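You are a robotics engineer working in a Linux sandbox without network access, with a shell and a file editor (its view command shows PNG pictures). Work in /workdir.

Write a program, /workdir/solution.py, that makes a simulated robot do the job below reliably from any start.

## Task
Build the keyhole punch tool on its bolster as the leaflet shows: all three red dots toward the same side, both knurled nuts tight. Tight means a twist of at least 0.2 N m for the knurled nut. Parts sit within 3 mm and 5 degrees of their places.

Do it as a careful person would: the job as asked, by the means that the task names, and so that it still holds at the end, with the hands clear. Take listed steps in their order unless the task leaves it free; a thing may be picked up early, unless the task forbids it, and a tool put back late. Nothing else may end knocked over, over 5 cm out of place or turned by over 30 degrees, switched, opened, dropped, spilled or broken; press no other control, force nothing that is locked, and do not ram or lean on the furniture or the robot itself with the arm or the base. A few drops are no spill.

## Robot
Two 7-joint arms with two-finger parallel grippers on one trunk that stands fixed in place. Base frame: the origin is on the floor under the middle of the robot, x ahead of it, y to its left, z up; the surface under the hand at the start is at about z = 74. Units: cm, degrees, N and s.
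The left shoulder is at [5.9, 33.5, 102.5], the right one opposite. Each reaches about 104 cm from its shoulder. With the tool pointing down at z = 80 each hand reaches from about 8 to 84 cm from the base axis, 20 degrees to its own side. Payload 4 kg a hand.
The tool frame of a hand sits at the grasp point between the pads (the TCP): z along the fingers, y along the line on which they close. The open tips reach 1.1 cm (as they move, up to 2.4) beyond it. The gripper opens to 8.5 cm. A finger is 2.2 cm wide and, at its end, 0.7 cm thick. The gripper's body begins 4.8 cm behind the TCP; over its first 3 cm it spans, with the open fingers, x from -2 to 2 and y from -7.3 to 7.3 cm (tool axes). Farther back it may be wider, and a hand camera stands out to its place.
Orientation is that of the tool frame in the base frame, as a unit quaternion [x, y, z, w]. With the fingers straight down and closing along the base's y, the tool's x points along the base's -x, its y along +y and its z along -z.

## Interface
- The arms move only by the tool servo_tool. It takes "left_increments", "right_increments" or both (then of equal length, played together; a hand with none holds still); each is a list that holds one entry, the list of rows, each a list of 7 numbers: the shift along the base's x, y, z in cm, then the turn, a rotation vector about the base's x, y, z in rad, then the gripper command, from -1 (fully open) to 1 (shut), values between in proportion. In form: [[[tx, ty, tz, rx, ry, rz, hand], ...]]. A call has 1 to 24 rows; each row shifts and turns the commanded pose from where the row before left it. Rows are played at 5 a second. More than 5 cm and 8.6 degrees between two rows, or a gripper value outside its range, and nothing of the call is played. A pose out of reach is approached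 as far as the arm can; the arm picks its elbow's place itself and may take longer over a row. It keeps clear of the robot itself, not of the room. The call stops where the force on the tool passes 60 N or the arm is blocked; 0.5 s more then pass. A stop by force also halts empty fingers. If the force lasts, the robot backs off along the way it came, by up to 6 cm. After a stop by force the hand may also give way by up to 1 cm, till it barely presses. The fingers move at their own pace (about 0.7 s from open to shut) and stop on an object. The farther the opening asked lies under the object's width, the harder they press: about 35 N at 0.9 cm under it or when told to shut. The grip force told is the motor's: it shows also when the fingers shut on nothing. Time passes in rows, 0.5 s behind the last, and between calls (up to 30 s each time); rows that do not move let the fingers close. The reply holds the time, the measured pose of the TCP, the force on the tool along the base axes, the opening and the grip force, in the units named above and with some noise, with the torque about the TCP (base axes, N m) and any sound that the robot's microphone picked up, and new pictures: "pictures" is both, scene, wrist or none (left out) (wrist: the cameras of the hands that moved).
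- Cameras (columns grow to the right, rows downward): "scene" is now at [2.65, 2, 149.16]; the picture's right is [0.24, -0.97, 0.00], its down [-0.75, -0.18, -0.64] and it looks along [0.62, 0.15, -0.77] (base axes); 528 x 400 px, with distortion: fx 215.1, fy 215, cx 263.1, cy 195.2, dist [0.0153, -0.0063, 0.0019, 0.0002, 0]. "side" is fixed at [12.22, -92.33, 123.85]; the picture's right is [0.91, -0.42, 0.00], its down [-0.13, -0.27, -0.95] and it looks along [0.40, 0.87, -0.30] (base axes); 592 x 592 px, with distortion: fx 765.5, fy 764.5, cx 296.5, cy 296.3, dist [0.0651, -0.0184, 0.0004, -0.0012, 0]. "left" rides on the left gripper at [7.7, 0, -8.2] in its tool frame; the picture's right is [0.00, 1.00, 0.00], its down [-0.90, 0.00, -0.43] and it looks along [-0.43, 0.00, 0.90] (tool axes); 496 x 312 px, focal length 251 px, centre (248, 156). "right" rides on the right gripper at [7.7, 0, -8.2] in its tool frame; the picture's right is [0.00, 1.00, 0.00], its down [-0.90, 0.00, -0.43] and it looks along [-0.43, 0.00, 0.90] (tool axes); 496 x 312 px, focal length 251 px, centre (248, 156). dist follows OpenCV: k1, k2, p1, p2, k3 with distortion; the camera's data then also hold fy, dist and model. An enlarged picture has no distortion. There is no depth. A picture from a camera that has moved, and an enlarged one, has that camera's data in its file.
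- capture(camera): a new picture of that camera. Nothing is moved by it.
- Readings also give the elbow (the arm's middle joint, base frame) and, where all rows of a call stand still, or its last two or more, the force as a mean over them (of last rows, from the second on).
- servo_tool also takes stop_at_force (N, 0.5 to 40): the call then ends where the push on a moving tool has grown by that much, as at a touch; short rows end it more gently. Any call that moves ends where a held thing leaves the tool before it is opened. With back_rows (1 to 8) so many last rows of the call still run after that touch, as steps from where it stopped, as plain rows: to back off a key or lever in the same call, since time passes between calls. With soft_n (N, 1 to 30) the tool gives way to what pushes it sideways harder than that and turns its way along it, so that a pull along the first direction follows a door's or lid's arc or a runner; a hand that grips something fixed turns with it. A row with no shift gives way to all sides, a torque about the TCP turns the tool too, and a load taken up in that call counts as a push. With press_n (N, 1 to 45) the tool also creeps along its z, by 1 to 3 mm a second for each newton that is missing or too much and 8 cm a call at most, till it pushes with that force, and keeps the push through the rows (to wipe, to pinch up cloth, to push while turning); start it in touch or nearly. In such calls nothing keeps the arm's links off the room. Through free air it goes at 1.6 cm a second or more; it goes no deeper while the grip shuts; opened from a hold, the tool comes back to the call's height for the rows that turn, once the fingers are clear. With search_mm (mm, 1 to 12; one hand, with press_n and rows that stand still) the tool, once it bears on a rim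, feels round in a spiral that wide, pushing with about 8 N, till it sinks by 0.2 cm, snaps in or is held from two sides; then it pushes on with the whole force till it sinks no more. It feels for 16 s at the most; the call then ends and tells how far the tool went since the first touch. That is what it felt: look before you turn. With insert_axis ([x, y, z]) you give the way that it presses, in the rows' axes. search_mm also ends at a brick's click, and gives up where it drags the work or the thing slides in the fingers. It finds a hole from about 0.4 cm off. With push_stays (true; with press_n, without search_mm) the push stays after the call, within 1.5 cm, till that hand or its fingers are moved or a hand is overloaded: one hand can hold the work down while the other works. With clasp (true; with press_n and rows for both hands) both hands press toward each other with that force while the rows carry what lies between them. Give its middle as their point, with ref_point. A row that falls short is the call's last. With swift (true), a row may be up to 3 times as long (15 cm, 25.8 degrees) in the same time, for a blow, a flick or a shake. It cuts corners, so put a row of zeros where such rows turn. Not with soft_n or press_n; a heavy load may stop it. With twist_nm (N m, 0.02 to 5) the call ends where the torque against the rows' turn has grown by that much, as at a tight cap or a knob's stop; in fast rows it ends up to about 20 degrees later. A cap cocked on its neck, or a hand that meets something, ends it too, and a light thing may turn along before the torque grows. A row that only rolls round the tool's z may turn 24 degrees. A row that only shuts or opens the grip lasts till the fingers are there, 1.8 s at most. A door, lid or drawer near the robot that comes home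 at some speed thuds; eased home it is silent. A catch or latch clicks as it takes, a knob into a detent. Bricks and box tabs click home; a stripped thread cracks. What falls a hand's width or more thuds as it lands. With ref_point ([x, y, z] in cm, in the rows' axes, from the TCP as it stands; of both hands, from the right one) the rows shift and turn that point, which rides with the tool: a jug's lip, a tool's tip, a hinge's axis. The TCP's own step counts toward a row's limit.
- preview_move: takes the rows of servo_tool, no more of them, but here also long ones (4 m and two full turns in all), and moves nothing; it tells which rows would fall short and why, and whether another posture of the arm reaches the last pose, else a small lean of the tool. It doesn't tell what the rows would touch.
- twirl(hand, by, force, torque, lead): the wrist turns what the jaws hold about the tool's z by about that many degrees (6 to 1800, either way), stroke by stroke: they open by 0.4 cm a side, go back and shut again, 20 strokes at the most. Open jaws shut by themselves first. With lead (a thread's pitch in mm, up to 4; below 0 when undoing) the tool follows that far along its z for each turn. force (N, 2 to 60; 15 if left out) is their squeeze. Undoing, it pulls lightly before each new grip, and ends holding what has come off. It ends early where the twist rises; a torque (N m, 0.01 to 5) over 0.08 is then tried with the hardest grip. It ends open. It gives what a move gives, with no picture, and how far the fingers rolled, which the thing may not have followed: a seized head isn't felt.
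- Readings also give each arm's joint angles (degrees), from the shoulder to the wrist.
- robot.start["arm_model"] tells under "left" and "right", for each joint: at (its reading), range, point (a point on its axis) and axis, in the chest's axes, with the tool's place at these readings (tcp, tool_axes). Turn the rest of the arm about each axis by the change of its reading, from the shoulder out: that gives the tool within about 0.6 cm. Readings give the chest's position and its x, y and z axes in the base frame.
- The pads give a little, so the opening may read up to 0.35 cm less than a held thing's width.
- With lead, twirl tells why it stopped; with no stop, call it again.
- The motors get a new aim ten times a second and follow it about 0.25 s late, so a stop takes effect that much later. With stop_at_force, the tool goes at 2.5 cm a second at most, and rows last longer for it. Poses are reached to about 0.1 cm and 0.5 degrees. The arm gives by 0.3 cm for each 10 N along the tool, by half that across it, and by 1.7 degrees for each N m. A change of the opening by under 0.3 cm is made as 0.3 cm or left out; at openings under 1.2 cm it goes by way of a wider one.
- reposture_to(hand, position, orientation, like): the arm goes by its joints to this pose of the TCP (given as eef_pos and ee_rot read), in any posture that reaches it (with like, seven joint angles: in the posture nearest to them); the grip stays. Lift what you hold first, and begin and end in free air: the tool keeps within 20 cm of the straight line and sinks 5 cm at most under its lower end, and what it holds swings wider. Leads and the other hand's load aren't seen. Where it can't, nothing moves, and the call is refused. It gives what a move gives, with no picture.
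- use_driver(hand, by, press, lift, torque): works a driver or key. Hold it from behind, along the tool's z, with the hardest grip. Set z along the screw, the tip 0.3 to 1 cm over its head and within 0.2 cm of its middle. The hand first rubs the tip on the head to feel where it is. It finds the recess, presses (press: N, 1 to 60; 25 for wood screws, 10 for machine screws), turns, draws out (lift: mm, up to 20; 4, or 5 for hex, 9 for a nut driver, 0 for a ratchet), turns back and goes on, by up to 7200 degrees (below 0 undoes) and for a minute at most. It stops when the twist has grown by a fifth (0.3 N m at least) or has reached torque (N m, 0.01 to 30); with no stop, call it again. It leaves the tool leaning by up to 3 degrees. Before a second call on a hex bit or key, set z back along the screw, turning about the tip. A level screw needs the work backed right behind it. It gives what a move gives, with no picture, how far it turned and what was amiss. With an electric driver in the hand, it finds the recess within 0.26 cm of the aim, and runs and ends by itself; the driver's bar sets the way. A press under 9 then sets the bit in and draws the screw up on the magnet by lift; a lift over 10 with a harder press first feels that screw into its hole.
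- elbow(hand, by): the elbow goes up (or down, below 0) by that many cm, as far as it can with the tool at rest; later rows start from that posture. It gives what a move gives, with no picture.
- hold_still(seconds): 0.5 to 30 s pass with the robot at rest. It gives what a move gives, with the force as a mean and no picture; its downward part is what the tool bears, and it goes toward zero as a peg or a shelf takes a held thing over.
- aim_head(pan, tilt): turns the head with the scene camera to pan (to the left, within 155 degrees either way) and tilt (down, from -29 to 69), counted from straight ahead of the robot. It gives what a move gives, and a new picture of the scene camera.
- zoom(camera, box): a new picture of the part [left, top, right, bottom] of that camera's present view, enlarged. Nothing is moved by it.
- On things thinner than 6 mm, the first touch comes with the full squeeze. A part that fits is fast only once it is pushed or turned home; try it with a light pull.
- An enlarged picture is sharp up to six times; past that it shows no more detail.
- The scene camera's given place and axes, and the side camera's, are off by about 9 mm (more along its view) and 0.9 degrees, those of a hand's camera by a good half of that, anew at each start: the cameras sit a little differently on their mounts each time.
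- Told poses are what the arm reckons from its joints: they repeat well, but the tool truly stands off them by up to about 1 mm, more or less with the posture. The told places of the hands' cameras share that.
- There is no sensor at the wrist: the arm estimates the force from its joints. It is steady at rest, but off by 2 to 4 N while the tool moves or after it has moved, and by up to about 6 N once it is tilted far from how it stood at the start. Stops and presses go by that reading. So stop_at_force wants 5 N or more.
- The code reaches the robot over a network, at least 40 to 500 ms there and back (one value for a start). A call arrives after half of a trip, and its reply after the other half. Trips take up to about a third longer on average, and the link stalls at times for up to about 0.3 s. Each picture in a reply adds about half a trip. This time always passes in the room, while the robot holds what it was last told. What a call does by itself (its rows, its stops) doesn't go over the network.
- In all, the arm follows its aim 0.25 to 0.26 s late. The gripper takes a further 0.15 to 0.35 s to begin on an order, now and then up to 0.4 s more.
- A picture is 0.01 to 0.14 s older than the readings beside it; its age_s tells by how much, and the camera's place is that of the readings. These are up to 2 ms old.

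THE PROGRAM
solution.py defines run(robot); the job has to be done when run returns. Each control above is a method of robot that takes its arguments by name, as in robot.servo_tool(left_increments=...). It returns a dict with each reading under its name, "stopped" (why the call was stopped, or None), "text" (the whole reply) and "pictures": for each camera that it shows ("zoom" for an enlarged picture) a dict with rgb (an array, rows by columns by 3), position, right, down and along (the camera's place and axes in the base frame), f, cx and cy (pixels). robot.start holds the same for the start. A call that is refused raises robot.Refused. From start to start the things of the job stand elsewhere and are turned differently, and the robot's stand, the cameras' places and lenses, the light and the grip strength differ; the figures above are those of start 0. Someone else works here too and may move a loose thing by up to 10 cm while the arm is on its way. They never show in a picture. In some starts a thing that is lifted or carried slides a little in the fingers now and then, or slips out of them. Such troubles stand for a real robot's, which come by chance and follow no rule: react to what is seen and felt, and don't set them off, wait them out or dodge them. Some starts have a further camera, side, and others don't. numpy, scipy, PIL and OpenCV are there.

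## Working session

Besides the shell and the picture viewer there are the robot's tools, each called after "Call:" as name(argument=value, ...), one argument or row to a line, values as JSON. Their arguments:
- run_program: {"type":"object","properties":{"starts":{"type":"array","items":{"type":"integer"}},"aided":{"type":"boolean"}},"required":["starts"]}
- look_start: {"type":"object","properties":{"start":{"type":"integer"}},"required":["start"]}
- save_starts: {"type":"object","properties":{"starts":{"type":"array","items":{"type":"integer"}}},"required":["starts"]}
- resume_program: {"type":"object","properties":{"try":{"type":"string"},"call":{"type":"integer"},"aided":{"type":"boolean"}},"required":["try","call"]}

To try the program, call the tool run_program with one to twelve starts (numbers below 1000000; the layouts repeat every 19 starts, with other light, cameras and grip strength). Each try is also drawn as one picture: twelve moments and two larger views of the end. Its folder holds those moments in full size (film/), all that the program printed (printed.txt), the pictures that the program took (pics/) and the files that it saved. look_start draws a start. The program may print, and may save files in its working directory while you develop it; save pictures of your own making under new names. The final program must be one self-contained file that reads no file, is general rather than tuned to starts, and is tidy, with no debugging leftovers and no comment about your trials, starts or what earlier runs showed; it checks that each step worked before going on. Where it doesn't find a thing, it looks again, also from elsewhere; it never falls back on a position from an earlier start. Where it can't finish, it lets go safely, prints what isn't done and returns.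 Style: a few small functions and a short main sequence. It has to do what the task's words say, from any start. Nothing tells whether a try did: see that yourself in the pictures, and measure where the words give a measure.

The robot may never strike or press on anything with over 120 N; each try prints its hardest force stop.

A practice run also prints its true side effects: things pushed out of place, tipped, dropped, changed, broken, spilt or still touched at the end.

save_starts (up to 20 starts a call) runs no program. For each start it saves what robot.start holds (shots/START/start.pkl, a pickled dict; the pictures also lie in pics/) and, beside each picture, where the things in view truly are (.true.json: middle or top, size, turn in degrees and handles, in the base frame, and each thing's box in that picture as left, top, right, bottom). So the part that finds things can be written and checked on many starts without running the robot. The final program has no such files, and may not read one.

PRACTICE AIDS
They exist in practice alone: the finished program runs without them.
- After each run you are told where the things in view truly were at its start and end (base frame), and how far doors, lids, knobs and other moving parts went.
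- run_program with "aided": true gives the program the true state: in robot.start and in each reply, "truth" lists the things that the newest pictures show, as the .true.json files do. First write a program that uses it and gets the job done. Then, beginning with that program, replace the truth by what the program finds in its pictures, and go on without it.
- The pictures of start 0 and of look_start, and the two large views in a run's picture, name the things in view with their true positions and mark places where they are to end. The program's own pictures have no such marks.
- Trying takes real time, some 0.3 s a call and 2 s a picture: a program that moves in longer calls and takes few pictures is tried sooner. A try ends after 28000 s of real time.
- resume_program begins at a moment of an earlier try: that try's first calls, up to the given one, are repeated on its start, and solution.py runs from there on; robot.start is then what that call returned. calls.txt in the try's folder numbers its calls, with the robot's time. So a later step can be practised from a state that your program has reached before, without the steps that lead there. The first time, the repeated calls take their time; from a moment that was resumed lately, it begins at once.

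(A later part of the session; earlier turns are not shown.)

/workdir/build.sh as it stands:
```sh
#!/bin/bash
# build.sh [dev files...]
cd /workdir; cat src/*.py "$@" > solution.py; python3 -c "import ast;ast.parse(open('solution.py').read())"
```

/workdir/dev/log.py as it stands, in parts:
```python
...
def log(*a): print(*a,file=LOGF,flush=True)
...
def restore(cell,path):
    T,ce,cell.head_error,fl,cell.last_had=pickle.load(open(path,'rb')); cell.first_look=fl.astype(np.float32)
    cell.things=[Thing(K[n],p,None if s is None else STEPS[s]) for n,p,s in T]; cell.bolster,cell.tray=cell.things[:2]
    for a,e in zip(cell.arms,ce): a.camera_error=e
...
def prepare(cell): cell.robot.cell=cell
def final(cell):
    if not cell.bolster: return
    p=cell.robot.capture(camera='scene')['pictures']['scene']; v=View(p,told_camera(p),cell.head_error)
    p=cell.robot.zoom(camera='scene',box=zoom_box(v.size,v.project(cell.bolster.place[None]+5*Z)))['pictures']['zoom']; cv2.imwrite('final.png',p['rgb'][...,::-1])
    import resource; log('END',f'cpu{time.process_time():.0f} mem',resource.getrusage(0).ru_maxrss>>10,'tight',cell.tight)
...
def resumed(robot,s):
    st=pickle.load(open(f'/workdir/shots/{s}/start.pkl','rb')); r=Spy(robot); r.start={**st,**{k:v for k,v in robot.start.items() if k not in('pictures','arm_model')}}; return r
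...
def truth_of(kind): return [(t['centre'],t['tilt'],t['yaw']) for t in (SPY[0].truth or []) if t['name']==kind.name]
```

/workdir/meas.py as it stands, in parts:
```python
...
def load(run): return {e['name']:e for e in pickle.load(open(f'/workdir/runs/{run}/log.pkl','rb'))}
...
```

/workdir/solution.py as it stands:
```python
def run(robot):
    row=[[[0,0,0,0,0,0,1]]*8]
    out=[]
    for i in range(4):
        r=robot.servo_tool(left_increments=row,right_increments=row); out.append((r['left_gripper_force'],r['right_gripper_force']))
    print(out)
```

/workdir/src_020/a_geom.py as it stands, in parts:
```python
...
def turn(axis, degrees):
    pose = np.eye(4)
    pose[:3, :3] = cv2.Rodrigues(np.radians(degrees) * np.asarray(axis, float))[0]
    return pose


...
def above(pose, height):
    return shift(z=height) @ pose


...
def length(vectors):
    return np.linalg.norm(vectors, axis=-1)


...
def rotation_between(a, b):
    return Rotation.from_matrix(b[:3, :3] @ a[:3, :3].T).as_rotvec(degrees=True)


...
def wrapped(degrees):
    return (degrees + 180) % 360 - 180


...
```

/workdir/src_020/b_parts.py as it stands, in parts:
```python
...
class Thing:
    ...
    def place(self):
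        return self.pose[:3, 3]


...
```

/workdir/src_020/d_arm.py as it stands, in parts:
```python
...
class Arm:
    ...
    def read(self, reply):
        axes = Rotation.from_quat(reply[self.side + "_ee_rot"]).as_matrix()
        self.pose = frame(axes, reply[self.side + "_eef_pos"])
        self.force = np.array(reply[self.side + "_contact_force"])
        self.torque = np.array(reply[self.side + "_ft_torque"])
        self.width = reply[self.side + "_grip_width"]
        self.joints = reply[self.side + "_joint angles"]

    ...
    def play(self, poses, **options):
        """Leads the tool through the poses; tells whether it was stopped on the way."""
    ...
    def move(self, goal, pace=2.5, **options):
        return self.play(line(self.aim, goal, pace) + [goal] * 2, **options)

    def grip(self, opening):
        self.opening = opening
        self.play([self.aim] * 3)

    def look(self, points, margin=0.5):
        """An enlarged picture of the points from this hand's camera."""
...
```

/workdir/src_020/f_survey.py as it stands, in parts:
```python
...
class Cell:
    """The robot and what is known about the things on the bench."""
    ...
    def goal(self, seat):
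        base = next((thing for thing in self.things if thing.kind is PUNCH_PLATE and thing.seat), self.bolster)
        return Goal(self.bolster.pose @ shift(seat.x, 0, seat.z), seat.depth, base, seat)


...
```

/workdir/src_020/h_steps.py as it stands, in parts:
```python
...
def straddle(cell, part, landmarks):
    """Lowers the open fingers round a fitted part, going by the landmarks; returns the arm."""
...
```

```bash
cd /workdir; tail -22 runs/023_start42/solution.py | cut -c1-260; grep -n -B3 -A3 'press_n' runs/023_start42/log.txt | cut -c1-200 | head -40; grep -h '^X' runs/024*/log.txt | cut -c1-220
```

```text
    nuts=[t for t in cell.things if t.kind is NUT]
    for nut in nuts: nut.pose=above(nut.pose,-THREAD)
    nut=nuts[1]
    arm=straddle(cell,nut,[nut,cell.goal(nut.seat).base]); home=arm.aim; ax=home[:3,0]; log('X',home[:3,3],ax)
    gf=lambda:robot.last[arm.side+'_gripper_force']
    def slide(tag,amp,**k):
        out=[]; base=arm.aim
        for d in (amp,-amp,amp,-amp,0):
            g=shift(*(d*ax))@base; g[2,3]=arm.aim[2,3]
            arm.play(line(arm.aim,g,.25),**k); f=arm.force@ax; e=(g-arm.pose)[:3,3]@ax; fz=arm.force[2]; tz(arm); out.append(f'{f:.1f}/{arm.force@ax:.1f}/{e:.2f}/z{fz:.0f}')
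        log('X',tag,arm.width,gf(),*out)
    slide('free',.7)
    for o in (2.3,2.0,1.5,0):
        arm.grip(3.5); arm.move(home); arm.grip(o); arm.play([arm.aim]*4); slide(f'grip{o}',.7)
    arm.grip(3.5); arm.move(above(home,.5)); arm.grip(0); arm.play([arm.aim]*4); slide('high',.7)
    arm.grip(3.5); arm.move(above(home,-.25)); arm.grip(0); arm.play([arm.aim]*4); slide('low',.7)
    arm.grip(3.5); arm.move(above(home,1.6)); arm.grip(1.3); arm.move(above(home,1.0))
    for p in (20,40):
        arm.play([arm.aim]*8,press_n=p); slide(f'press{p}',.6,press_n=p); arm.move(above(home,1.1))
    arm.move(above(home,6)); arm.opening=3.5
    sh=shift(*(cell.bolster.place-nut.place)[:2],0)@home; arm.move(above(sh,6)); arm.move(above(sh,1.2)); arm.grip(0); arm.play([arm.aim]*4); slide('shank',.7)
    let_go(arm,9)
73-  #99 t1419 servo l5  p[58.01, 14.83, 88.61] F[0.6, 1.3, -1.1] T[0.0, 0.28, -0.1] w3.52 
74-  #100 t1420 servo l3  p[58.01, 14.83, 88.61] F[0.5, 1.4, -1.1] T[-0.01, 0.27, -0.11] w1.33 
75-  #101 t1422 servo l5  p[57.96, 14.81, 87.98] F[-0.5, 1.3, 2.0] T[-0.14, 0.13, -0.08] w1.33 
76:  #102 t1424 servo l8 {'press_n': 20} p[58.0, 14.75, 87.9] F[-5.8, 3.6, 20.4] T[-0.13, 0.32, -0.04] w1.33 
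77:  #103 t1426 servo l5 {'press_n': 20} p[58.32, 14.7, 87.95] F[-9.4, 4.7, 20.2] T[-0.19, 0.33, -0.11] w1.39 
78:  #105 t1429 servo l6 {'press_n': 20} p[58.07, 14.75, 87.92] F[-0.6, 1.5, 19.5] T[-0.02, -0.09, 0.0] w1.28 
79:  #107 t1432 servo l5 {'press_n': 20} p[58.15, 14.71, 87.9] F[-7.2, 3.0, 20.5] T[-0.05, -0.13, 0.0] w1.36 
80:  #109 t1435 servo l6 {'press_n': 20} p[58.09, 14.77, 87.93] F[2.6, -0.6, 19.9] T[0.05, -0.19, -0.03] w1.33 
81:  #111 t1438 servo l3 {'press_n': 20} p[57.99, 14.72, 87.92] F[4.7, -0.3, 19.3] T[0.03, -0.21, -0.04] w1.33 
82-X press20 1.33 0.1 -10.3/-10.3/0.28/z20 -1.0/-0.5/-0.67/z20 -7.7/-7.5/0.44/z20 2.7/2.7/-0.68/z20 4.6/4.1/0.00/z19
83-  #113 t1441 servo l5  p[58.04, 14.74, 87.91] F[4.7, -2.1, 19.3] T[-0.03, -0.29, 0.09] w1.33 
84:  #114 t1443 servo l8 {'press_n': 40} p[58.08, 14.76, 87.9] F[-1.8, 0.6, 40.1] T[0.04, 0.01, 0.06] w1.36 
85:  #115 t1445 servo l5 {'press_n': 40} p[58.13, 14.74, 87.9] F[-9.7, 2.6, 41.1] T[0.03, 0.08, 0.08] w1.39 
86:  #117 t1448 servo l5 {'press_n': 40} p[58.08, 14.76, 87.92] F[-0.1, 0.0, 37.4] T[0.02, 0.0, -0.06] w1.36 
87:  #119 t1451 servo l5 {'press_n': 40} p[58.15, 14.76, 87.9] F[-8.7, 2.0, 41.1] T[0.11, -0.05, -0.04] w1.39 
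88:  #121 t1454 servo l5 {'press_n': 40} p[58.09, 14.76, 87.9] F[2.0, -1.1, 37.4] T[0.18, 0.03, -0.03] w1.36 
89:  #123 t1457 servo l3 {'press_n': 40} p[58.12, 14.78, 87.89] F[1.4, -0.6, 40.2] T[0.18, -0.05, -0.23] w1.39 
90-X press40 1.36 0.9 -10.0/-9.7/0.55/z41 -0.1/-0.1/-0.60/z37 -8.9/-8.9/0.53/z41 2.2/2.2/-0.61/z37 1.5/1.2/-0.03/z40
91-  #125 t1460 servo l5  p[58.11, 14.81, 87.89] F[3.7, -1.8, 37.8] T[0.04, -0.09, -0.08] w1.39 
92-  #126 t1462 servo l6  p[57.11, 15.14, 90.15] F[-0.9, 0.8, -0.1] T[-0.12, -0.03, 0.02] w1.33 
X [58.02 14.86 86.89] [ 0.96 -0.27  0.  ]
X grip2.3 2.48 4.2 0.3:0.13/-3.4 0.6:0.44/-3.7 0.9:0.73/-4.0 1.2:1.08/-4.3
X grip2.3 2.48 3.8 -0.3:-0.09/3.3 -0.6:-0.41/3.5 -0.9:-0.71/3.3 -1.2:-1.01/3.6
X grip2.15 2.48 19.5 0.3:0.06/-5.9 0.6:0.36/-6.6 0.9:0.51/-8.9 1.2:0.68/-11.8 1.5:1.00/-12.0
X grip2.15 2.52 20.1 -0.3:-0.08/3.4 -0.6:-0.19/6.7 -0.9:-0.36/10.0 -1.2:-0.57/11.0 -1.5:-0.89/11.0 -1.8:-1.14/11.2
X grip0 2.48 20.8 0.3:-0.04/-10.4 0.6:0.15/-12.8 0.9:0.37/-13.3 1.2:0.72/-13.0 1.5:0.94/-12.8 1.8:1.17/-13.8
X grip0 2.52 20.7 -0.3:-0.00/5.9 -0.6:-0.09/9.9 -0.9:-0.33/11.1 -1.2:-0.53/11.9 -1.5:-0.85/12.5 -1.8:-1.13/12.6
X press 1.28 0.0 0.3:0.13/-8.4/z15 0.6:0.24/-10.6/z15 0.9:0.64/-9.1/z14 1.2:0.89/-9.4/z14 1.5:1.22/-10.8/z14
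X press 1.33 0.0 -0.3:0.03/1.0/z12 -0.6:-0.05/4.4/z10 -0.9:-0.36/6.8/z10 -1.2:-0.62/7.0/z11 -1.5:-0.88/7.3/z10 -1.8:-1.24/6.9/z11
```

```bash
cd /workdir && cat > dev/e9.py <<'E'

def run(robot):
    robot=resumed(robot,4); cell=Cell(robot); prepare(cell); restore(cell,'/workdir/runs/020_start42/state'+str(max(n for n in (int(f.split('state')[-1][:-4]) for f in __import__('glob').glob('/workdir/runs/020_start42/state*')) if n<413))+'.pkl')
    for a in cell.arms: a.opening=a.width
    nuts=[t for t in cell.things if t.kind is NUT]
    for nut in nuts: nut.pose=above(nut.pose,-THREAD)
    nut=nuts[1]
    arm=straddle(cell,nut,[nut,cell.goal(nut.seat).base]); home=arm.aim
    for o,p in ((1.2,42),(1.8,42),(1.8,20)):
        arm.move(above(home,1.6)); arm.grip(o)
        for q in (.2,.3,.35,.4,.45,.5,.6,.8):
            out=[]
            for i in range(3):
                arm.move(above(home@turn(Z,-60+30*i),1.3))
                arm.play([arm.aim]*8,press_n=p,push_stays=True)
                a=arm.pose; t0=arm.torque[2]
                st=arm.play([arm.aim@turn(Z,3*(i+1)) for i in range(10)],twist_nm=q,press_n=p)
                out.append((f"{-rotation_between(a,arm.pose)[2]:.0f}" if st else '-')+f'({arm.torque[2]-t0:.2f} z{arm.force[2]:.0f} d{length((arm.pose-home)[:2,3]):.2f} w{arm.width})')
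                arm.move(above(arm.aim,.5))
            log('X',o,p,q,*out)
    arm.move(above(home,8)); final(cell)
E
./build.sh dev/log.py dev/e9.py
```

```text
(no output)
```

Call:
resume_program(
  try="020_start42",
  call=413,
)

```text
start 42: the program crashed; ended at 1268 s after 7 calls; force stops 0; side effects: press nut1 is still touched; picture: runs/028_start42/film.png
truly, at the start (base frame, cm): keyhole die middle [54.9, -20.6, 77.9], turned -97.0 degrees; keyhole punch middle [83.8, -14.2, 76.5], turned -116.0 degrees; stripper plate middle [47.0, 33.0, 74.4], turned 121.0 degrees; punch plate middle [61.8, 32.7, 75.9], turned 105.0 degrees; shank plate middle [75.9, 44.7, 75.9], turned -97.0 degrees; guide pillar middle [70.5, -10.8, 79.0], turned -97.0 degrees; round die middle [56.2, -9.1, 77.9], turned -97.0 degrees; stock guide middle [73.6, 28.6, 74.5], turned 144.0 degrees; die spring middle [63.4, -9.9, 78.3], turned -97.0 degrees; round punch middle [42.8, -2.4, 76.5], turned -18.0 degrees; guide pillar middle [69.9, -16.5, 79.0], turned -97.0 degrees; round die middle [55.6, -14.8, 77.9], turned -97.0 degrees; stock guide middle [70.5, 9.2, 74.5], turned -45.0 degrees; die spring middle [62.7, -15.7, 78.3], turned -97.0 degrees; round punch middle [38.7, -12.7, 76.5], turned 119.0 degrees; knurled nut middle [54.2, -26.4, 77.4], turned -97.0 degrees
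truly, at the end (base frame, cm): keyhole punch middle [58.0, 9.6, 80.9], turned -91.0 degrees; stripper plate middle [58.0, 9.6, 78.3], turned 90.0 degrees; punch plate middle [58.0, 9.6, 83.6], turned 90.0 degrees; shank plate middle [58.0, 9.7, 85.3], turned 89.0 degrees; guide pillar middle [58.0, 17.8, 79.1], turned -76.0 degrees; stock guide middle [58.0, 14.7, 77.3], turned 90.0 degrees; die spring middle [58.0, 17.8, 80.2], turned -75.0 degrees; guide pillar middle [58.0, 1.4, 79.1], turned -77.0 degrees; stock guide middle [58.0, 4.3, 77.3], turned -90.0 degrees; die spring middle [58.0, 1.4, 80.2], turned -94.0 degrees; knurled nut middle [57.9, 4.4, 84.9], turned -31.0 degrees; knurled nut middle [58.0, 14.8, 84.8], turned 13.0 degrees; leaflet middle [91.3, 12.3, 87.3], turned -94.0 degrees; board of tool parts middle [62.4, -18.6, 75.4], turned -97.0 degrees; bolt crank middle [54.5, -35.0, 74.8], turned -90.0 degrees; shoot bolt middle [60.7, -42.0, 75.9], turned 0.0 degrees
Traceback (most recent call last):
  File "solution.py", line 1731, in run
    arm.play([arm.aim]*8,press_n=p,push_stays=True)
    ~~~~~~~~^^^^^^^^^^^^^^^^^^^^^^^^^^^^^^^^^^^^^^^
  File "solution.py", line 738, in play
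    reply = self.robot.servo_tool(**{self.side + "_increments": [rows]}, **options)
  File "solution.py", line 1673, in g
    o={a:(np.round(b,2).tolist() if not isinstance(b,str) else b) for a,b in k.items() if 'incre' not in a and a not in('hand','position','orientation','like')}
          ~~~~~~~~^^^^^
numpy._core._exceptions._UFuncOutputCastingError: Cannot cast ufunc 'multiply' output from dtype('float64') to dtype('bool') with casting rule 'same_kind'
```

```bash
cd /workdir && grep -h '^X' runs/028*/log.txt | cut -c1-220
```

```text
(no output)
```

```bash
cd /workdir && sed -i 's/if not isinstance(b,str) else b/if not isinstance(b,(str,bool)) else b/' dev/log.py && ./build.sh dev/log.py dev/e9.py
```

```text
(no output)
```

Call:
resume_program(
  try="020_start42",
  call=413,
)

```text
start 42: the program ran to its end; ended at 1871 s after 300 calls; force stops 0; side effects: none; picture: runs/029_start42/film.png
truly, at the start (base frame, cm): keyhole die middle [54.9, -20.6, 77.9], turned -97.0 degrees; keyhole punch middle [83.8, -14.2, 76.5], turned -116.0 degrees; stripper plate middle [47.0, 33.0, 74.4], turned 121.0 degrees; punch plate middle [61.8, 32.7, 75.9], turned 105.0 degrees; shank plate middle [75.9, 44.7, 75.9], turned -97.0 degrees; guide pillar middle [70.5, -10.8, 79.0], turned -97.0 degrees; round die middle [56.2, -9.1, 77.9], turned -97.0 degrees; stock guide middle [73.6, 28.6, 74.5], turned 144.0 degrees; die spring middle [63.4, -9.9, 78.3], turned -97.0 degrees; round punch middle [42.8, -2.4, 76.5], turned -18.0 degrees; guide pillar middle [69.9, -16.5, 79.0], turned -97.0 degrees; round die middle [55.6, -14.8, 77.9], turned -97.0 degrees; stock guide middle [70.5, 9.2, 74.5], turned -45.0 degrees; die spring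 middle [62.7, -15.7, 78.3], turned -97.0 degrees; round punch middle [38.7, -12.7, 76.5], turned 119.0 degrees; knurled nut middle [54.2, -26.4, 77.4], turned -97.0 degrees
truly, at the end (base frame, cm): keyhole die middle [58.0, 9.5, 76.5], turned -90.0 degrees; keyhole punch middle [57.9, 9.6, 80.9], turned -90.0 degrees; stripper plate middle [58.0, 9.6, 78.3], turned 90.0 degrees; punch plate middle [57.9, 9.6, 83.6], turned 90.0 degrees; shank plate middle [57.9, 9.7, 85.3], turned 90.0 degrees; guide pillar middle [57.9, 17.8, 79.1], turned -79.0 degrees; stock guide middle [58.0, 14.7, 77.3], turned 90.0 degrees; die spring middle [57.8, 17.8, 80.2], turned -75.0 degrees; round punch middle [57.9, 12.8, 80.9], turned -48.0 degrees; guide pillar middle [58.0, 1.4, 79.1], turned -78.0 degrees; stock guide middle [58.0, 4.3, 77.3], turned -90.0 degrees; die spring middle [58.0, 1.4, 80.2], turned -94.0 degrees; round punch middle [57.9, 6.4, 80.9], turned 104.0 degrees; knurled nut middle [57.9, 4.4, 84.9], turned -30.0 degrees; knurled nut middle [57.9, 14.8, 84.8], turned 15.0 degrees; leaflet middle [91.3, 12.3, 87.3], turned -94.0 degrees
```

```bash
cd /workdir && grep -h '^X' runs/029*/log.txt | cut -c1-220
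```

```text
X 1.2 42 0.2 3(0.07 z4 d0.29 w1.12) 0(-0.01 z5 d0.12 w1.21) 0(0.06 z5 d0.20 w1.12)
X 1.2 42 0.3 6(0.21 z4 d0.27 w1.12) 2(0.00 z5 d0.11 w1.12) 14(0.11 z5 d0.25 w1.16)
X 1.2 42 0.35 3(0.09 z5 d0.32 w1.12) 2(0.03 z4 d0.17 w1.12) -(-0.05 z41 d0.62 w1.28)
X 1.2 42 0.4 23(0.23 z3 d0.70 w1.21) 4(0.05 z4 d0.17 w1.12) 4(0.25 z3 d0.14 w1.16)
X 1.2 42 0.45 8(0.01 z3 d0.33 w1.21) 6(0.06 z4 d0.20 w1.16) -(0.26 z40 d0.53 w1.28)
X 1.2 42 0.5 -(0.41 z41 d0.50 w1.28) -(0.01 z41 d0.33 w1.33) 10(-0.01 z4 d0.22 w1.24)
X 1.2 42 0.6 5(0.00 z3 d0.20 w1.24) -(0.29 z43 d0.41 w1.39) 11(-0.18 z2 d0.52 w1.24)
X 1.2 42 0.8 12(-0.30 z3 d0.34 w1.21) -(0.04 z42 d0.44 w1.45) -(0.48 z42 d0.76 w1.48)
X 1.8 42 0.2 1(-0.16 z6 d0.45 w1.8) 0(-0.13 z4 d0.13 w0.83) 5(-0.14 z4 d0.32 w1.63)
X 1.8 42 0.3 8(-0.09 z2 d0.22 w1.72) 1(0.14 z6 d0.19 w1.72) 4(0.16 z4 d0.39 w1.77)
X 1.8 42 0.35 5(0.05 z4 d0.40 w1.63) 3(-0.11 z3 d0.15 w1.8) 2(0.02 z4 d0.14 w1.8)
X 1.8 42 0.4 3(-0.08 z4 d0.49 w1.84) 1(0.00 z4 d0.24 w1.77) 4(-0.14 z2 d0.23 w1.16)
X 1.8 42 0.45 -(-0.11 z42 d0.47 w1.56) 4(-0.01 z-0 d0.27 w1.51) 9(-0.21 z5 d0.29 w1.16)
X 1.8 42 0.5 3(0.08 z4 d0.21 w1.77) 21(-0.06 z3 d0.68 w1.77) 21(-0.24 z3 d0.45 w1.84)
X 1.8 42 0.6 1(0.01 z4 d0.17 w1.8) 3(-0.01 z5 d0.24 w1.56) -(0.03 z43 d0.65 w1.39)
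X 1.8 42 0.8 16(-0.29 z3 d1.01 w1.8) 1(0.07 z4 d0.25 w1.77) -(0.45 z41 d0.63 w2.28)
X 1.8 20 0.2 10(0.06 z2 d0.35 w1.77) 24(0.03 z2 d0.45 w1.77) 18(0.08 z1 d0.37 w1.77)
X 1.8 20 0.3 -(0.08 z20 d0.29 w1.84) -(0.14 z19 d0.39 w1.8) 6(0.10 z1 d0.12 w1.77)
X 1.8 20 0.35 3(0.00 z2 d0.27 w1.8) -(-0.04 z19 d0.44 w1.8) -(0.04 z20 d0.66 w1.84)
X 1.8 20 0.4 -(0.22 z19 d0.40 w1.84) -(0.02 z20 d0.04 w2.01) -(0.00 z20 d0.18 w1.89)
X 1.8 20 0.45 -(0.33 z21 d0.11 w1.89) -(0.11 z20 d0.20 w1.84) -(0.05 z20 d0.22 w1.84)
X 1.8 20 0.5 -(0.10 z18 d0.37 w1.89) -(0.01 z20 d0.12 w1.96) -(0.34 z18 d0.13 w1.89)
X 1.8 20 0.6 -(0.23 z19 d0.11 w1.84) -(-0.04 z21 d0.20 w1.89) -(-0.20 z20 d0.26 w1.89)
X 1.8 20 0.8 -(0.37 z18 d0.43 w1.84) -(-0.01 z22 d0.15 w1.92) -(0.22 z20 d0.18 w1.89)
```

```bash
cd /workdir; python3 -c "
import json,glob
f=glob.glob('shots/4/pics/*scene*.true.json')[0]; d=json.load(open(f)); print(d[:2] if isinstance(d,list) else list(d.items())[:1])" | cut -c1-600; grep -n -E 'twirl|^nut' runs/020_start42/log.txt | head -12 | cut -c1-230; ls runs/020_start42 | grep state | sed 's/state//' | sort -n | tail -12 | tr '\n' ' '; grep '^X' runs/021*/log.txt | cut -c1-250 | head -40
```

```text
[('time_s', 0.0)]
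535:  #395 t921 twirl l0 {'by': 1620.0, 'lead': 1.0, 'torque': 0.4} p[57.94, 4.48, 87.1] F[-2.7, -1.0, 1.0] T[0.24, -0.24, -0.14] w3.76 fingers rolled: 900.0 | strokes: 6
536:  #396 t981 twirl l0 {'by': 720.0, 'lead': 1.0, 'torque': 0.4} p[57.95, 4.41, 87.01] F[-0.4, -0.4, 2.5] T[0.31, 0.13, -0.22] w3.76 fingers rolled: 720.0 | strokes: 5
537:nut [58.    4.3  84.65] left 1620.0 
545:  #403 t1060 twirl l0 {'by': 1800, 'lead': 1.0, 'torque': 0.4} p[58.01, 14.81, 87.27] F[-0.7, 0.0, 2.2] T[0.19, -0.02, 0.04] w3.81 fingers rolled: 900.0 | strokes: 6
546:  #404 t1132 twirl l0 {'by': 1800, 'lead': 1.0, 'torque': 0.4} p[58.01, 14.84, 87.11] F[-1.3, 1.5, -0.3] T[0.05, -0.14, -0.16] w3.76 fingers rolled: 900.0 | strokes: 6
547:  #405 t1187 twirl l0 {'by': 1260.0, 'lead': 1.0, 'torque': 0.4} p[57.92, 14.84, 87.0] F[-0.1, 1.2, 0.6] T[0.04, 0.03, 0.0] w3.72 fingers rolled: 461.0 | strokes: 5 | stopped: it turns too hard, or the strokes slip, at about 0
548:nut [57.99 14.7  84.65] left 2261.0 it turns too hard, or the strokes slip, at about 0.28 N m
555:  #411 t1246 twirl l0 {'by': 1440.0, 'lead': 1.0, 'torque': 0.4} p[58.04, 4.53, 86.94] F[0.0, 1.6, 1.6] T[0.04, -0.06, 0.0] w3.76 fingers rolled: 444.0 | strokes: 5 | stopped: it turns too hard, or the strokes slip, at about 0
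556:nut [58.   4.3 84.2] left 444.0 it turns too hard, or the strokes slip, at about 0.25 N m
563:  #417 t1320 twirl l0 {'by': 1440.0, 'lead': 1.0, 'torque': 0.4} p[58.19, 14.83, 86.79] F[-0.2, 0.7, 0.5] T[-0.02, 0.14, -0.13] w3.76 fingers rolled: 740.0 | strokes: 5
564:  #418 t1380 twirl l0 {'by': 700.0, 'lead': 1.0, 'torque': 0.4} p[58.25, 14.93, 86.93] F[0.0, 1.0, -0.1] T[-0.08, 0.14, -0.25] w3.67 fingers rolled: 474.0 | strokes: 5
565:  #419 t1402 twirl l0 {'by': 226.0, 'lead': 1.0, 'torque': 0.4} p[58.21, 14.83, 86.97] F[0.4, 1.4, 2.6] T[0.02, 0.11, -0.05] w3.72 fingers rolled: 226.0 | strokes: 2
432.pkl 439.pkl 450.pkl 464.pkl 475.pkl 483.pkl 494.pkl 507.pkl 538.pkl 560.pkl 578.pkl 610.pkl X nut [58.   4.3 84.2] left [[([57.9, 4.4, 84.9], 0, -31.0)]]
X free [0.13 0.12 0.12] shut [0.13] 21.2 turned [0.04 0.03 0.01] open [-0.04 -0.05] [[([57.9, 4.5, 84.9], 0, -39.0)]]
X free [-0.01  0.   -0.02] shut [-0.06] 21.0 turned [-0.05 -0.06 -0.07] open [-0.14 -0.14] [[([58.0, 4.5, 84.9], 0, -39.0)]]
X free [-0.09 -0.09 -0.1 ] shut [-0.12] 19.9 turned [0.07 0.07 0.04] open [0.01 0.01] [[([58.0, 4.5, 84.9], 0, -40.0)]]
X loosen [0.02 0.03] [ 0.02  0.03  0.06  0.02  0.   -0.08 -0.01  0.   -0.09  0.04  0.07  0.06] [[([58.0, 4.5, 84.9], 0, -36.0)]]
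X tighten [0.01 0.  ] [ 0.05  0.    0.03  0.06 -0.02  0.    0.09  0.   -0.01  0.09  0.09  0.08  0.06 -0.01 -0.03] [[([58.0, 4.5, 84.9], 0, -42.0)]]
X twirl 0.4 300.0 None [[([57.8, 4.5, 84.8], 0, -51.0)]]
X twirl 0.4 300.0 None [[([57.8, 4.4, 84.8], 0, -53.0)]]
X twirl 0.3 300.0 None [[([57.8, 4.4, 84.8], 0, -56.0)]]
X twirl 0.3 300.0 None [[([57.8, 4.5, 84.8], 0, -57.0)]]
X nut [57.99 14.7  84.2 ] left [[([57.8, 4.5, 84.8], 0, -57.0)]]
X free [-0.19 -0.19 -0.21] shut [-0.3] 21.1 turned [0.18 0.17 0.14] open [-0.02 -0.03] [[([57.9, 4.5, 84.8], 0, -57.0)]]
X free [-0.05 -0.05 -0.04] shut [-0.12] 20.9 turned [0.14 0.12 0.1 ] open [0.03 0.04] [[([57.9, 4.5, 84.8], 0, -57.0)]]
X free [0.08 0.06 0.07] shut [0.03] 20.9 turned [0.12 0.1  0.06] open [-0.02 -0.02] [[([57.9, 4.5, 84.8], 0, -57.0)]]
X loosen [-0.02 -0.01] [-0.12 -0.16 -0.19 -0.25 -0.16 -0.13 -0.14 -0.09 -0.17 -0.1  -0.06 -0.06] [[([57.9, 4.5, 84.8], 0, -57.0)]]
X tighten [-0.03 -0.03] [-0.11 -0.07 -0.06 -0.02 -0.1   0.07 -0.03  0.09  0.01  0.09  0.02  0.03  0.   -0.06 -0.03] [[([57.9, 4.5, 84.8], 0, -57.0)]]
X twirl 0.4 300.0 None [[([57.9, 4.5, 84.8], 0, -57.0)]]
X twirl 0.4 300.0 None [[([57.9, 4.5, 84.8], 0, -57.0)]]
X twirl 0.3 300.0 None [[([57.9, 4.5, 84.8], 0, -57.0)]]
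X twirl 0.3 300.0 None [[([57.9, 4.5, 84.8], 0, -57.0)]]
X plate [[([58.0, 9.7, 83.6], 0, 89.0)], [([57.9, 4.5, 84.8], 0, -57.0)], [([58.1, 17.8, 80.2], 0, -76.0), ([57.9, 1.4, 80.2], 0, -95.0)]]
X square 0 [-0.19] 4.44 [0.09 0.23 0.  ] [ 0.01  0.01 -1.15] 0.66 [[([58.0, 9.7, 83.6], 0, 89.0)], [([57.9, 4.5, 84.8], 0, -57.0)], [([58.1, 17.8, 80.2], 0, -76.0), ([57.9, 1.4, 80.2], 0, -95.0)]]
X square 1.5 [-0.45] 4.44 [0.1 0.2 0. ] [-0.    0.    0.17] 0.65 [[([58.0, 9.7, 83.6], 0, 90.0)], [([58.1, 4.5, 84.8], 0, -56.0)], [([58.1, 17.8, 80.2], 0, -75.0), ([58.0, 1.4, 80.2], 0, -94.0)]]
X square 3 [-0.55] 4.4 [0.05 0.17 0.01] [0.01 0.   1.66] 0.65 [[([58.0, 9.7, 83.6], 0, 92.0)], [([58.2, 4.5, 84.8], 0, -54.0)], [([57.9, 17.8, 80.2], 0, -74.0), ([58.1, 1.4, 80.2], 0, -93.0)]]
X square 4.5 [-0.54] 4.44 [0.03 0.16 0.  ] [-0.01  0.    1.79] 0.64 [[([58.0, 9.6, 83.6], 0, 92.0)], [([58.2, 4.4, 84.8], 0, -54.0)], [([57.9, 17.8, 80.2], 0, -74.0), ([58.1, 1.4, 80.2], 0, -93.0)]]
```

```bash
cd /workdir && ls runs/020_start42 | grep state | sed 's/state//' | sort -n | tr '\n' ' '; sed -n 524,535p runs/020_start42/log.txt | cut -c1-150; cat > dev/e10.py <<'E'

def tr(cell,arm):
    arm.look(cell.bolster.place[None]+10*Z,14); out=truth_of(NUT)+truth_of(SHANK_PLATE)
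    p=cell.robot.capture(camera='scene')['pictures']['scene']; out+=truth_of(NUT)+truth_of(SHANK_PLATE)
    return ' '.join(sorted({f'y{c[1]:04.1f} z{c[2]} t{t} a{y:.0f};' for c,t,y in out}))
def run(robot):
    robot=resumed(robot,4); cell=Cell(robot); prepare(cell); restore(cell,'/workdir/runs/020_start42/state'+str(max(n for n in (int(f.split('state')[-1][:-4]) for f in __import__('glob').glob('/workdir/runs/020_start42/state*')) if n<395))+'.pkl')
    for a in cell.arms: a.opening=a.width
    nuts=[t for t in cell.things if t.kind is NUT]
    def leave(arm):
        arm.aim, arm.opening = arm.pose, max(arm.width, 3.5)
        arm.move(above(arm.aim, 5), 1.5); arm.move(arm.aim @ turn(Z, -arm.roll_sense * arm.joints[-1]))
    def tw(arm,by,**k):
        done=0; st=None
        while abs(done)<abs(by)-6 and not st:
            r=robot.twirl(hand=arm.side,by=float(np.clip(by-done,-1800,1800)),**k); arm.read(r); done+=r['fingers rolled']; st=r['stopped']
        arm.aim=arm.pose; return done,(st or '')[-30:]
    for n,nut in enumerate(nuts):
        arm=straddle(cell,nut,[nut,cell.goal(nut.seat).base]); log('X start',n,tr(cell,arm))
        log('X run',n,tw(arm,2080,lead=1),tr(cell,arm)); leave(arm); nut.pose=above(nut.pose,-THREAD)
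    for o,deg in ((2.3,60),(2.3,60),(2.3,60),(0,40),(0,40)):
        for n,nut in enumerate(nuts):
            arm=straddle(cell,nut,[nut,cell.goal(nut.seat).base]); arm.grip(o); arm.play([arm.aim]*4); g=robot.last[arm.side+'_gripper_force']
            arm.play([arm.aim@turn(Z,deg*(i+1)/10) for i in range(10)]); t=arm.torque[2]; arm.grip(3.5); t-=arm.torque[2]
            log('X servo',n,o,g,round(t,2),tr(cell,arm)); leave(arm)
    for i in range(2):
        for n,nut in enumerate(nuts):
            arm=straddle(cell,nut,[nut,cell.goal(nut.seat).base])
            log('X twirl',n,tw(arm,360,lead=1,force=60,torque=.4),tr(cell,arm)); leave(arm)
    final(cell)
E
./build.sh dev/log.py dev/e10.py
```

```text
42.pkl 57.pkl 73.pkl 89.pkl 105.pkl 111.pkl 137.pkl 154.pkl 169.pkl 185.pkl 200.pkl 216.pkl 232.pkl 248.pkl 264.pkl 279.pkl 298.pkl 309.pkl 338.pkl 357.pkl 372.pkl 390.pkl 421.pkl 432.pkl 439.pkl 450.pkl 464.pkl 475.pkl 483.pkl 494.pkl 507.pkl 538.pkl 560.pkl 578.pkl 610.pkl   #387 t841 servo r9 {'stop_at_force': 8} p[57.94, 4.44, 87.46] F[-0.7, -1.3, 1.7] T[0.11, 0.0, -0.01] w2.4 stopped in row 8 (right hand): FORCE
home [ 0.03 -0.03  0.14]
  #388 t843 servo r3  p[57.94, 4.44, 87.46] F[-0.5, -1.3, 1.1] T[0.12, 0.02, 0.0] w3.16 
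  #389 t845 servo r7  p[57.93, 4.42, 91.73] F[0.8, 1.0, -1.5] T[0.0, 0.14, -0.24] w3.16 
done [-0.03 -0.07  0.  ] [ 0.01 -0.02 -0.  ] 0.69
   [v105 call 390]
  #391 t849 servo r20  p[43.76, -36.82, 111.06] F[1.8, 1.6, -0.2] T[-0.08, 0.22, -0.14] w3.16 
  #392 t854 servo l18  p[57.94, 4.34, 92.63] F[0.0, 0.5, 1.3] T[-0.06, 0.18, 0.06] w3.32 
base [ 0.01  0.02  0.01  0.   -0.01 -0.05] 0.47
   [v106 call 393]
  #394 t858 servo l18 {'stop_at_force': 8} p[57.95, 4.39, 87.31] F[-1.2, 0.9, 1.3] T[0.0, -0.04, -0.15] w3.32 
  #395 t921 twirl l0 {'by': 1620.0, 'lead': 1.0, 'torque': 0.4} p[57.94, 4.48, 87.1] F[-2.7, -1.0, 1.0] T[0.24, -0.24, -0.14] w3.76 fingers rolled: 90
```

Call:
resume_program(
  try="020_start42",
  call=390,
  aided=true,
)

```text
start 42: the program ran to its end; ended at 1585 s after 170 calls; force stops 0; side effects: none; picture: runs/030_start42/film.png
truly, at the start (base frame, cm): keyhole die middle [54.9, -20.6, 77.9], turned -97.0 degrees; keyhole punch middle [83.8, -14.2, 76.5], turned -116.0 degrees; stripper plate middle [47.0, 33.0, 74.4], turned 121.0 degrees; punch plate middle [61.8, 32.7, 75.9], turned 105.0 degrees; shank plate middle [75.9, 44.7, 75.9], turned -97.0 degrees; guide pillar middle [70.5, -10.8, 79.0], turned -97.0 degrees; round die middle [56.2, -9.1, 77.9], turned -97.0 degrees; stock guide middle [73.6, 28.6, 74.5], turned 144.0 degrees; die spring middle [63.4, -9.9, 78.3], turned -97.0 degrees; round punch middle [42.8, -2.4, 76.5], turned -18.0 degrees; guide pillar middle [69.9, -16.5, 79.0], turned -97.0 degrees; round die middle [55.6, -14.8, 77.9], turned -97.0 degrees; stock guide middle [70.5, 9.2, 74.5], turned -45.0 degrees; die spring middle [62.7, -15.7, 78.3], turned -97.0 degrees; round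 punch middle [38.7, -12.7, 76.5], turned 119.0 degrees; knurled nut middle [54.2, -26.4, 77.4], turned -97.0 degrees
truly, at the end (base frame, cm): keyhole die middle [58.0, 9.5, 76.5], turned -90.0 degrees; keyhole punch middle [58.0, 9.6, 80.9], turned -91.0 degrees; stripper plate middle [58.0, 9.6, 78.3], turned 90.0 degrees; punch plate middle [58.0, 9.6, 83.6], turned 89.0 degrees; shank plate middle [58.1, 9.7, 85.3], turned 89.0 degrees; guide pillar middle [58.1, 17.8, 79.1], turned -77.0 degrees; round die middle [58.0, 12.7, 76.5], turned -150.0 degrees; stock guide middle [58.0, 14.7, 77.3], turned 90.0 degrees; die spring middle [58.1, 17.8, 80.2], turned -75.0 degrees; round punch middle [58.1, 12.8, 80.9], turned -50.0 degrees; guide pillar middle [57.9, 1.4, 79.1], turned -78.0 degrees; round die middle [58.0, 6.3, 76.5], turned -30.0 degrees; stock guide middle [58.0, 4.3, 77.3], turned -90.0 degrees; die spring middle [57.9, 1.3, 80.2], turned -95.0 degrees; round punch middle [58.0, 6.4, 80.9], turned 103.0 degrees; knurled nut middle [57.9, 4.4, 84.8], turned -105.0 degrees
```

```bash
cd /workdir; grep -h '^X' runs/030*/log.txt | cut -c1-220
```

```text
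X start 0 y04.5 z85.4 t0 a-75; y09.7 z85.3 t0 a90;
X run 0 (2080.0, '') y04.5 z84.9 t0 a4; y09.7 z85.3 t0 a90;
X start 1 y04.5 z84.9 t0 a4; y09.7 z85.3 t0 a90;
X run 1 (2080.0, '') y04.4 z84.9 t0 a4; y09.7 z85.3 t0 a90;
X servo 0 2.3 3.6 0.07 y04.4 z84.8 t0 a-45; y09.7 z85.3 t0 a90;
X servo 1 2.3 3.0 0.0 y04.4 z84.8 t0 a-45; y09.7 z85.3 t0 a90;
X servo 0 2.3 1.8 0.01 y04.4 z84.8 t0 a-71; y09.7 z85.3 t0 a90;
X servo 1 2.3 2.0 -0.04 y04.4 z84.8 t0 a-71; y09.7 z85.3 t0 a90;
X servo 0 2.3 4.0 -0.03 y04.4 z84.8 t0 a-76; y09.7 z85.3 t0 a90;
X servo 1 2.3 3.0 -0.01 y04.4 z84.8 t0 a-76; y09.7 z85.3 t0 a90;
X servo 0 0 21.1 0.11 y04.4 z84.8 t0 a-101; y09.7 z85.3 t0 a90;
X servo 1 0 21.0 0.12 y04.4 z84.8 t0 a-101; y09.7 z85.3 t0 a90;
X servo 0 0 20.8 0.11 y04.4 z84.8 t0 a-102; y09.7 z85.3 t0 a90;
X servo 1 0 20.5 0.06 y04.4 z84.8 t0 a-102; y09.7 z85.3 t0 a90;
X twirl 0 (360.0, '') y04.4 z84.8 t0 a-103; y09.7 z85.3 t0 a90;
X twirl 1 (360.0, '') y04.4 z84.8 t0 a-103; y09.7 z85.3 t0 a89;
X twirl 0 (360.0, '') y04.4 z84.8 t0 a-105; y09.7 z85.3 t0 a89;
X twirl 1 (360.0, '') y04.4 z84.8 t0 a-105; y09.7 z85.3 t0 a89;
```

```bash
cd /workdir; grep -rhoE "gripper_force[': ]+[0-9.]+" runs/*/printed.txt runs/*/log.txt 2>/dev/null | sort | uniq -c | sort -k3 -n | tail; cat runs/020_start44/pics/060_*.json | head -c 900; ls runs/020_start44/film | head; for s in 44 47 46 41; do ls runs/020_start$s | grep state | sed 's/state//;s/.pkl//' | sort -n | tail -4 | tr '\n' ' '; grep -m1 twirl runs/020_start$s/log.txt | cut -c1-20; done
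```

```text
      2 gripper_force: 0.0
      3 gripper_force: 0.1
      1 gripper_force: 24.6
      1 gripper_force: 24.8
      1 gripper_force: 25.0
00_0s.png
01_37s.png
02_63s.png
03_130s.png
04_185s.png
05_262s.png
06_329s.png
07_457s.png
08_628s.png
09_950s.png
279 295 310 356   #315 t746 twirl l0
371 388 447 493   #452 t1294 twirl l
370 389 400 432   #375 t1054 twirl l
312 336 347 382   #316 t758 twirl r0cat: 'runs/020_start44/pics/060_*.json': No such file or directory
```

```bash
cd /workdir && python3 - <<'E'
s=open('dev/e10.py').read()
a=s.index("    for o,deg in"); 
s=s[:a]+'''    for o,deg in ((0,130),(0,40)):
        for n,nut in enumerate(nuts):
            arm=straddle(cell,nut,[nut,cell.goal(nut.seat).base]); arm.grip(o); arm.play([arm.aim]*4); g=robot.last[arm.side+'_gripper_force']
            arm.play([arm.aim@turn(Z,deg*(i+1)/10) for i in range(10)]); t=arm.torque[2]; arm.grip(3.5); t-=arm.torque[2]
            log('X servo',n,o,g,round(t,2),tr(cell,arm)); leave(arm)
    log('X CALL',robot.n)
    for p in (20,30,40,40):
        for n,nut in enumerate(nuts):
            arm=straddle(cell,nut,[nut,cell.goal(nut.seat).base]); home=arm.aim; arm.move(above(home,1.6)); arm.grip(1.4); out=[]
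            for i in range(2):
                arm.move(above(home,1.3)); t0=arm.torque[2]
                arm.play([arm.aim]*8,press_n=p,push_stays=True); f=arm.force
                arm.play([arm.aim@turn(Z,4*(i+1)) for i in range(5)],press_n=p)
                out.append(f'(T{arm.torque[2]-t0:.2f} F{f}{arm.force} d{(arm.pose-home)[:2,3]} w{arm.width})')
                arm.move(above(arm.aim,.5))
            log('X press',n,p,*out,tr(cell,arm)[:20]); leave(arm)
    final(cell)
'''
open('dev/e11.py','w').write(s)
E
./build.sh dev/log.py dev/e11.py
```

```text
(no output)
```

Call:
resume_program(
  try="020_start42",
  call=390,
  aided=true,
)

```text
start 42: the program ran to its end; ended at 1512 s after 207 calls; force stops 0; side effects: none; picture: runs/031_start42/film.png
truly, at the start (base frame, cm): keyhole die middle [54.9, -20.6, 77.9], turned -97.0 degrees; keyhole punch middle [83.8, -14.2, 76.5], turned -116.0 degrees; stripper plate middle [47.0, 33.0, 74.4], turned 121.0 degrees; punch plate middle [61.8, 32.7, 75.9], turned 105.0 degrees; shank plate middle [75.9, 44.7, 75.9], turned -97.0 degrees; guide pillar middle [70.5, -10.8, 79.0], turned -97.0 degrees; round die middle [56.2, -9.1, 77.9], turned -97.0 degrees; stock guide middle [73.6, 28.6, 74.5], turned 144.0 degrees; die spring middle [63.4, -9.9, 78.3], turned -97.0 degrees; round punch middle [42.8, -2.4, 76.5], turned -18.0 degrees; guide pillar middle [69.9, -16.5, 79.0], turned -97.0 degrees; round die middle [55.6, -14.8, 77.9], turned -97.0 degrees; stock guide middle [70.5, 9.2, 74.5], turned -45.0 degrees; die spring middle [62.7, -15.7, 78.3], turned -97.0 degrees; round punch middle [38.7, -12.7, 76.5], turned 119.0 degrees; knurled nut middle [54.2, -26.4,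 77.4], turned -97.0 degrees
truly, at the end (base frame, cm): keyhole die middle [58.0, 9.5, 76.5], turned -90.0 degrees; keyhole punch middle [58.0, 9.7, 80.9], turned -90.0 degrees; stripper plate middle [58.1, 9.5, 78.3], turned 90.0 degrees; punch plate middle [57.9, 9.7, 83.6], turned 90.0 degrees; shank plate middle [58.0, 9.7, 85.3], turned 90.0 degrees; guide pillar middle [58.0, 17.8, 79.1], turned -78.0 degrees; stock guide middle [58.0, 14.7, 77.3], turned 90.0 degrees; die spring middle [58.0, 17.8, 80.2], turned -75.0 degrees; round punch middle [58.0, 12.8, 80.9], turned -48.0 degrees; guide pillar middle [58.0, 1.4, 79.1], turned -79.0 degrees; stock guide middle [58.0, 4.3, 77.3], turned -90.0 degrees; die spring middle [58.0, 1.3, 80.2], turned -94.0 degrees; round punch middle [58.0, 6.4, 80.9], turned 104.0 degrees; knurled nut middle [57.9, 4.5, 84.8], turned -120.0 degrees; knurled nut middle [57.9, 14.9, 84.8], turned 83.0 degrees; leaflet middle [91.3, 12.3, 87.3], turned -94.0 degrees
```

```bash
cd /workdir; grep -h '^X' runs/031*/log.txt | cut -c1-260
```

```text
X start 0 y04.5 z85.4 t0 a-75; y09.7 z85.3 t0 a90; y14.9 z85.4 t0 a91;
X run 0 (2080.0, '') y04.5 z84.9 t0 a4; y09.7 z85.3 t0 a90; y14.9 z85.4 t0 a91;
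X start 1 y04.5 z84.9 t0 a4; y09.7 z85.3 t0 a90; y14.9 z85.4 t0 a91;
X run 1 (2080.0, '') y04.4 z84.9 t0 a4; y09.7 z85.3 t0 a90; y14.8 z84.9 t0 a178;
X servo 0 0 20.7 0.01 y04.4 z84.8 t0 a-116; y09.7 z85.3 t0 a90; y14.8 z84.9 t0 a178;
X servo 1 0 20.6 0.08 y04.4 z84.8 t0 a-116; y09.7 z85.3 t0 a90; y14.8 z84.8 t0 a110;
X servo 0 0 21.0 0.05 y04.4 z84.8 t0 a-117; y09.7 z85.3 t0 a90; y14.8 z84.8 t0 a110;
X servo 1 0 20.9 0.14 y04.4 z84.8 t0 a-117; y09.7 z85.3 t0 a90; y14.8 z84.8 t0 a110;
X CALL 69
X press 0 20 (T0.08 F[-6.4  4.  20.4][-4.1  2.8 19.7] d[ 0.15 -0.17] w1.39) (T0.17 F[ 1.8 -0.4 19.6][-0.3 -0.6 20.6] d[ 0.15 -0.16] w1.36) y04.4 z84.8 t0 a-116
X press 1 20 (T0.17 F[-5.7  2.2 20.4][-4.1 -0.4 19.8] d[ 0.25 -0.22] w1.45) (T0.10 F[-0.2  0.7 20.4][-0.2 -1.  18. ] d[ 0.15 -0.05] w1.39) y04.4 z84.8 t0 a-116
X press 0 30 (T0.29 F[-10.1   4.8  29.6][-6.5  2.4 28.5] d[ 0.14 -0.34] w1.51) (T0.36 F[-7.8  5.3 30.5][-4.3 -0.4 29. ] d[ 0.28 -0.35] w1.48) y04.4 z84.8 t0 a-118
X press 1 30 (T0.27 F[-10.    4.5  30. ][-9.6  3.5 29.7] d[ 0.21 -0.06] w1.51) (T0.32 F[-4.9  3.3 30. ][-4.   1.7 30.7] d[ 0.24 -0.2 ] w1.51) y04.4 z84.8 t0 a-118
X press 0 40 (T0.05 F[-12.2   7.9  40.4][-2.3  3.   3.5] d[ 0.15 -0.09] w1.33) (T0.03 F[-11.    7.8  40.5][-8.   4.4 39.1] d[ 0.14 -0.36] w1.51) y04.4 z84.8 t0 a-119
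X press 1 40 (T0.46 F[-12.    3.9  40.5][-6.8  3.1 40.2] d[ 0.25 -0.3 ] w1.51) (T0.36 F[-3.1  1.2 40.8][ 0.6 -3.9 39.9] d[ 0.43 -0.2 ] w1.45) y04.4 z84.8 t0 a-119
X press 0 40 (T0.33 F[-9.8  5.2 40. ][-8.9  1.7 37.9] d[ 0.24 -0.36] w1.51) (T0.30 F[-10.6   6.   40.6][-7.9  4.6 38.9] d[ 0.15 -0.41] w1.48) y04.4 z84.8 t0 a-120
X press 1 40 (T0.59 F[-10.3   3.3  40.3][-8.2  1.3 38.4] d[ 0.25 -0.2 ] w1.48) (T0.53 F[-5.4 -0.3 40.7][-2.9 -1.3 40.5] d[ 0.27 -0.32] w1.51) y04.4 z84.8 t0 a-120
```

```bash
cd /workdir; grep -n 'press_n' runs/031*/log.txt | grep -i -E 'stop|sound|crack' | cut -c1-330;  grep -h 'press_n' runs/029*/log.txt | grep -o -E 'stopped.*' | sed 's/row [0-9]*//' | cut -c1-160 | sort | uniq -c; cat ed.py; grep -n THREAD src/*.py
```

```text
145:  #145 t1417 servo l5 {'press_n': 40} p[58.2, 4.36, 87.91] F[-2.3, 3.0, 3.5] T[0.01, 0.05, -0.05] w1.33 stopped in row 3 (left hand): the held thing left the tool
     27 stopped in  (left hand): the held thing left the tool
     16 stopped in  (left hand): the torque grew by the amount asked
def sub(f,a,b):
    f=glob.glob(f'/workdir/src/{f}_*')[0] if len(f)==1 else f
    s=open(f).read(); assert s.count(a)==1,(f,a,s.count(a)); open(f,'w').write(s.replace(a,b))
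def cut(f,a,b,new):
    f=glob.glob(f'/workdir/src/{f}_*')[0] if len(f)==1 else f
    s=open(f).read(); i=s.index(a); j=s.index(b,i) if b else len(s); open(f,'w').write(s[:i]+new+s[j:])
import glob
src/b_parts.py:186:THREAD, PITCH = 0.45, 0.1
src/b_parts.py:191:    (SHANK_PLATE, [0], 9.4, 2.2), (NUT, pair(5.2), 10.2 + THREAD, 1.4 - THREAD)) for x in xs]
src/g_search.py:70:    lodged = any(length(offset[:2]) < 0.7 and offset[2] > -0.25 - THREAD * (kind is NUT) for offset in offsets)
src/h_steps.py:277:    return max(0.0, float(nut.place[2] - cell.goal(nut.seat).pose[2, 3]) + THREAD)
```

```bash
cd /workdir; python3 - <<'E'
s=open('dev/e10.py').read()
a=s.index("    for n,nut in enumerate(nuts):"); 
s=s[:a]+'''    def ang(arm):
        arm.look(cell.bolster.place[None]+10*Z,14); out=truth_of(NUT); sp=truth_of(SHANK_PLATE)
        if len(out)<2: robot.capture(camera='scene'); out+=truth_of(NUT)
        d={int(c[1]>9):wrapped((91 if c[1]>9 else -75)-y) for c,t,y in out}; return f"({d.get(0)},{d.get(1)},t{sp[0][1] if sp else ''})".replace('.0','')
    def at(n): nut=nuts[n]; return straddle(cell,nut,[nut,cell.goal(nut.seat).base])
    def strokes(n,*spec):
        arm=at(n); home=arm.aim; out=[]
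        for o,deg in spec:
            if o<10:
                arm.grip(o); arm.play([arm.aim]*4+[arm.aim@turn(Z,deg*(i+1)/10) for i in range(10)]); t=arm.torque[2]; arm.grip(3.5); t-=arm.torque[2]; arm.move(home)
            else:
                arm.move(above(home,1.4)); arm.grip(1.3); t0=arm.torque[2]
                st=arm.play([arm.aim]*8+[arm.aim@turn(Z,deg/5*(i+1)) for i in range(5)],press_n=o); t=np.nan if st else arm.torque[2]-t0; arm.move(above(arm.aim,.5))
            out.append(f'{o}/{deg}:{t:.2f}{ang(arm)}')
        log('X',n,*out); leave(arm)
    def run_(n,by,**k):
        arm=at(n); log('X run',n,tw(arm,by,lead=np.sign(by),**k),ang(arm)); leave(arm)
        if abs(by)>800 and not k: nuts[n].pose=above(nuts[n].pose,-by/3600*.75)
    L,H=(2.3,60),(0,30)
    run_(0,2080); strokes(0,L,L,L,L,L,H,H,(35,20),(35,20),(2.3,-30),(0,-20)); log('X',[t for t in robot.truth if t['name']==NUT.name][:1])
    run_(0,-1100); run_(1,2080); strokes(1,L,L,L,L,L,H,H,(35,20),(35,20),(2.3,-30),(0,-20),(0,-100))
    run_(0,950); strokes(0,L,L,L); strokes(1,L,L,L)
    for i in range(4):
        for n in (0,1): strokes(n,(0,10))
    for i in range(4):
        for n in (0,1): strokes(n,(40,10))
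    for n in (0,1): run_(n,900,force=60,torque=.5)
    for n in (0,1): strokes(n,(0,-10))
    final(cell)
'''
open('dev/e12.py','w').write(s)
E
./build.sh dev/log.py dev/e12.py
```

```text
(no output)
```

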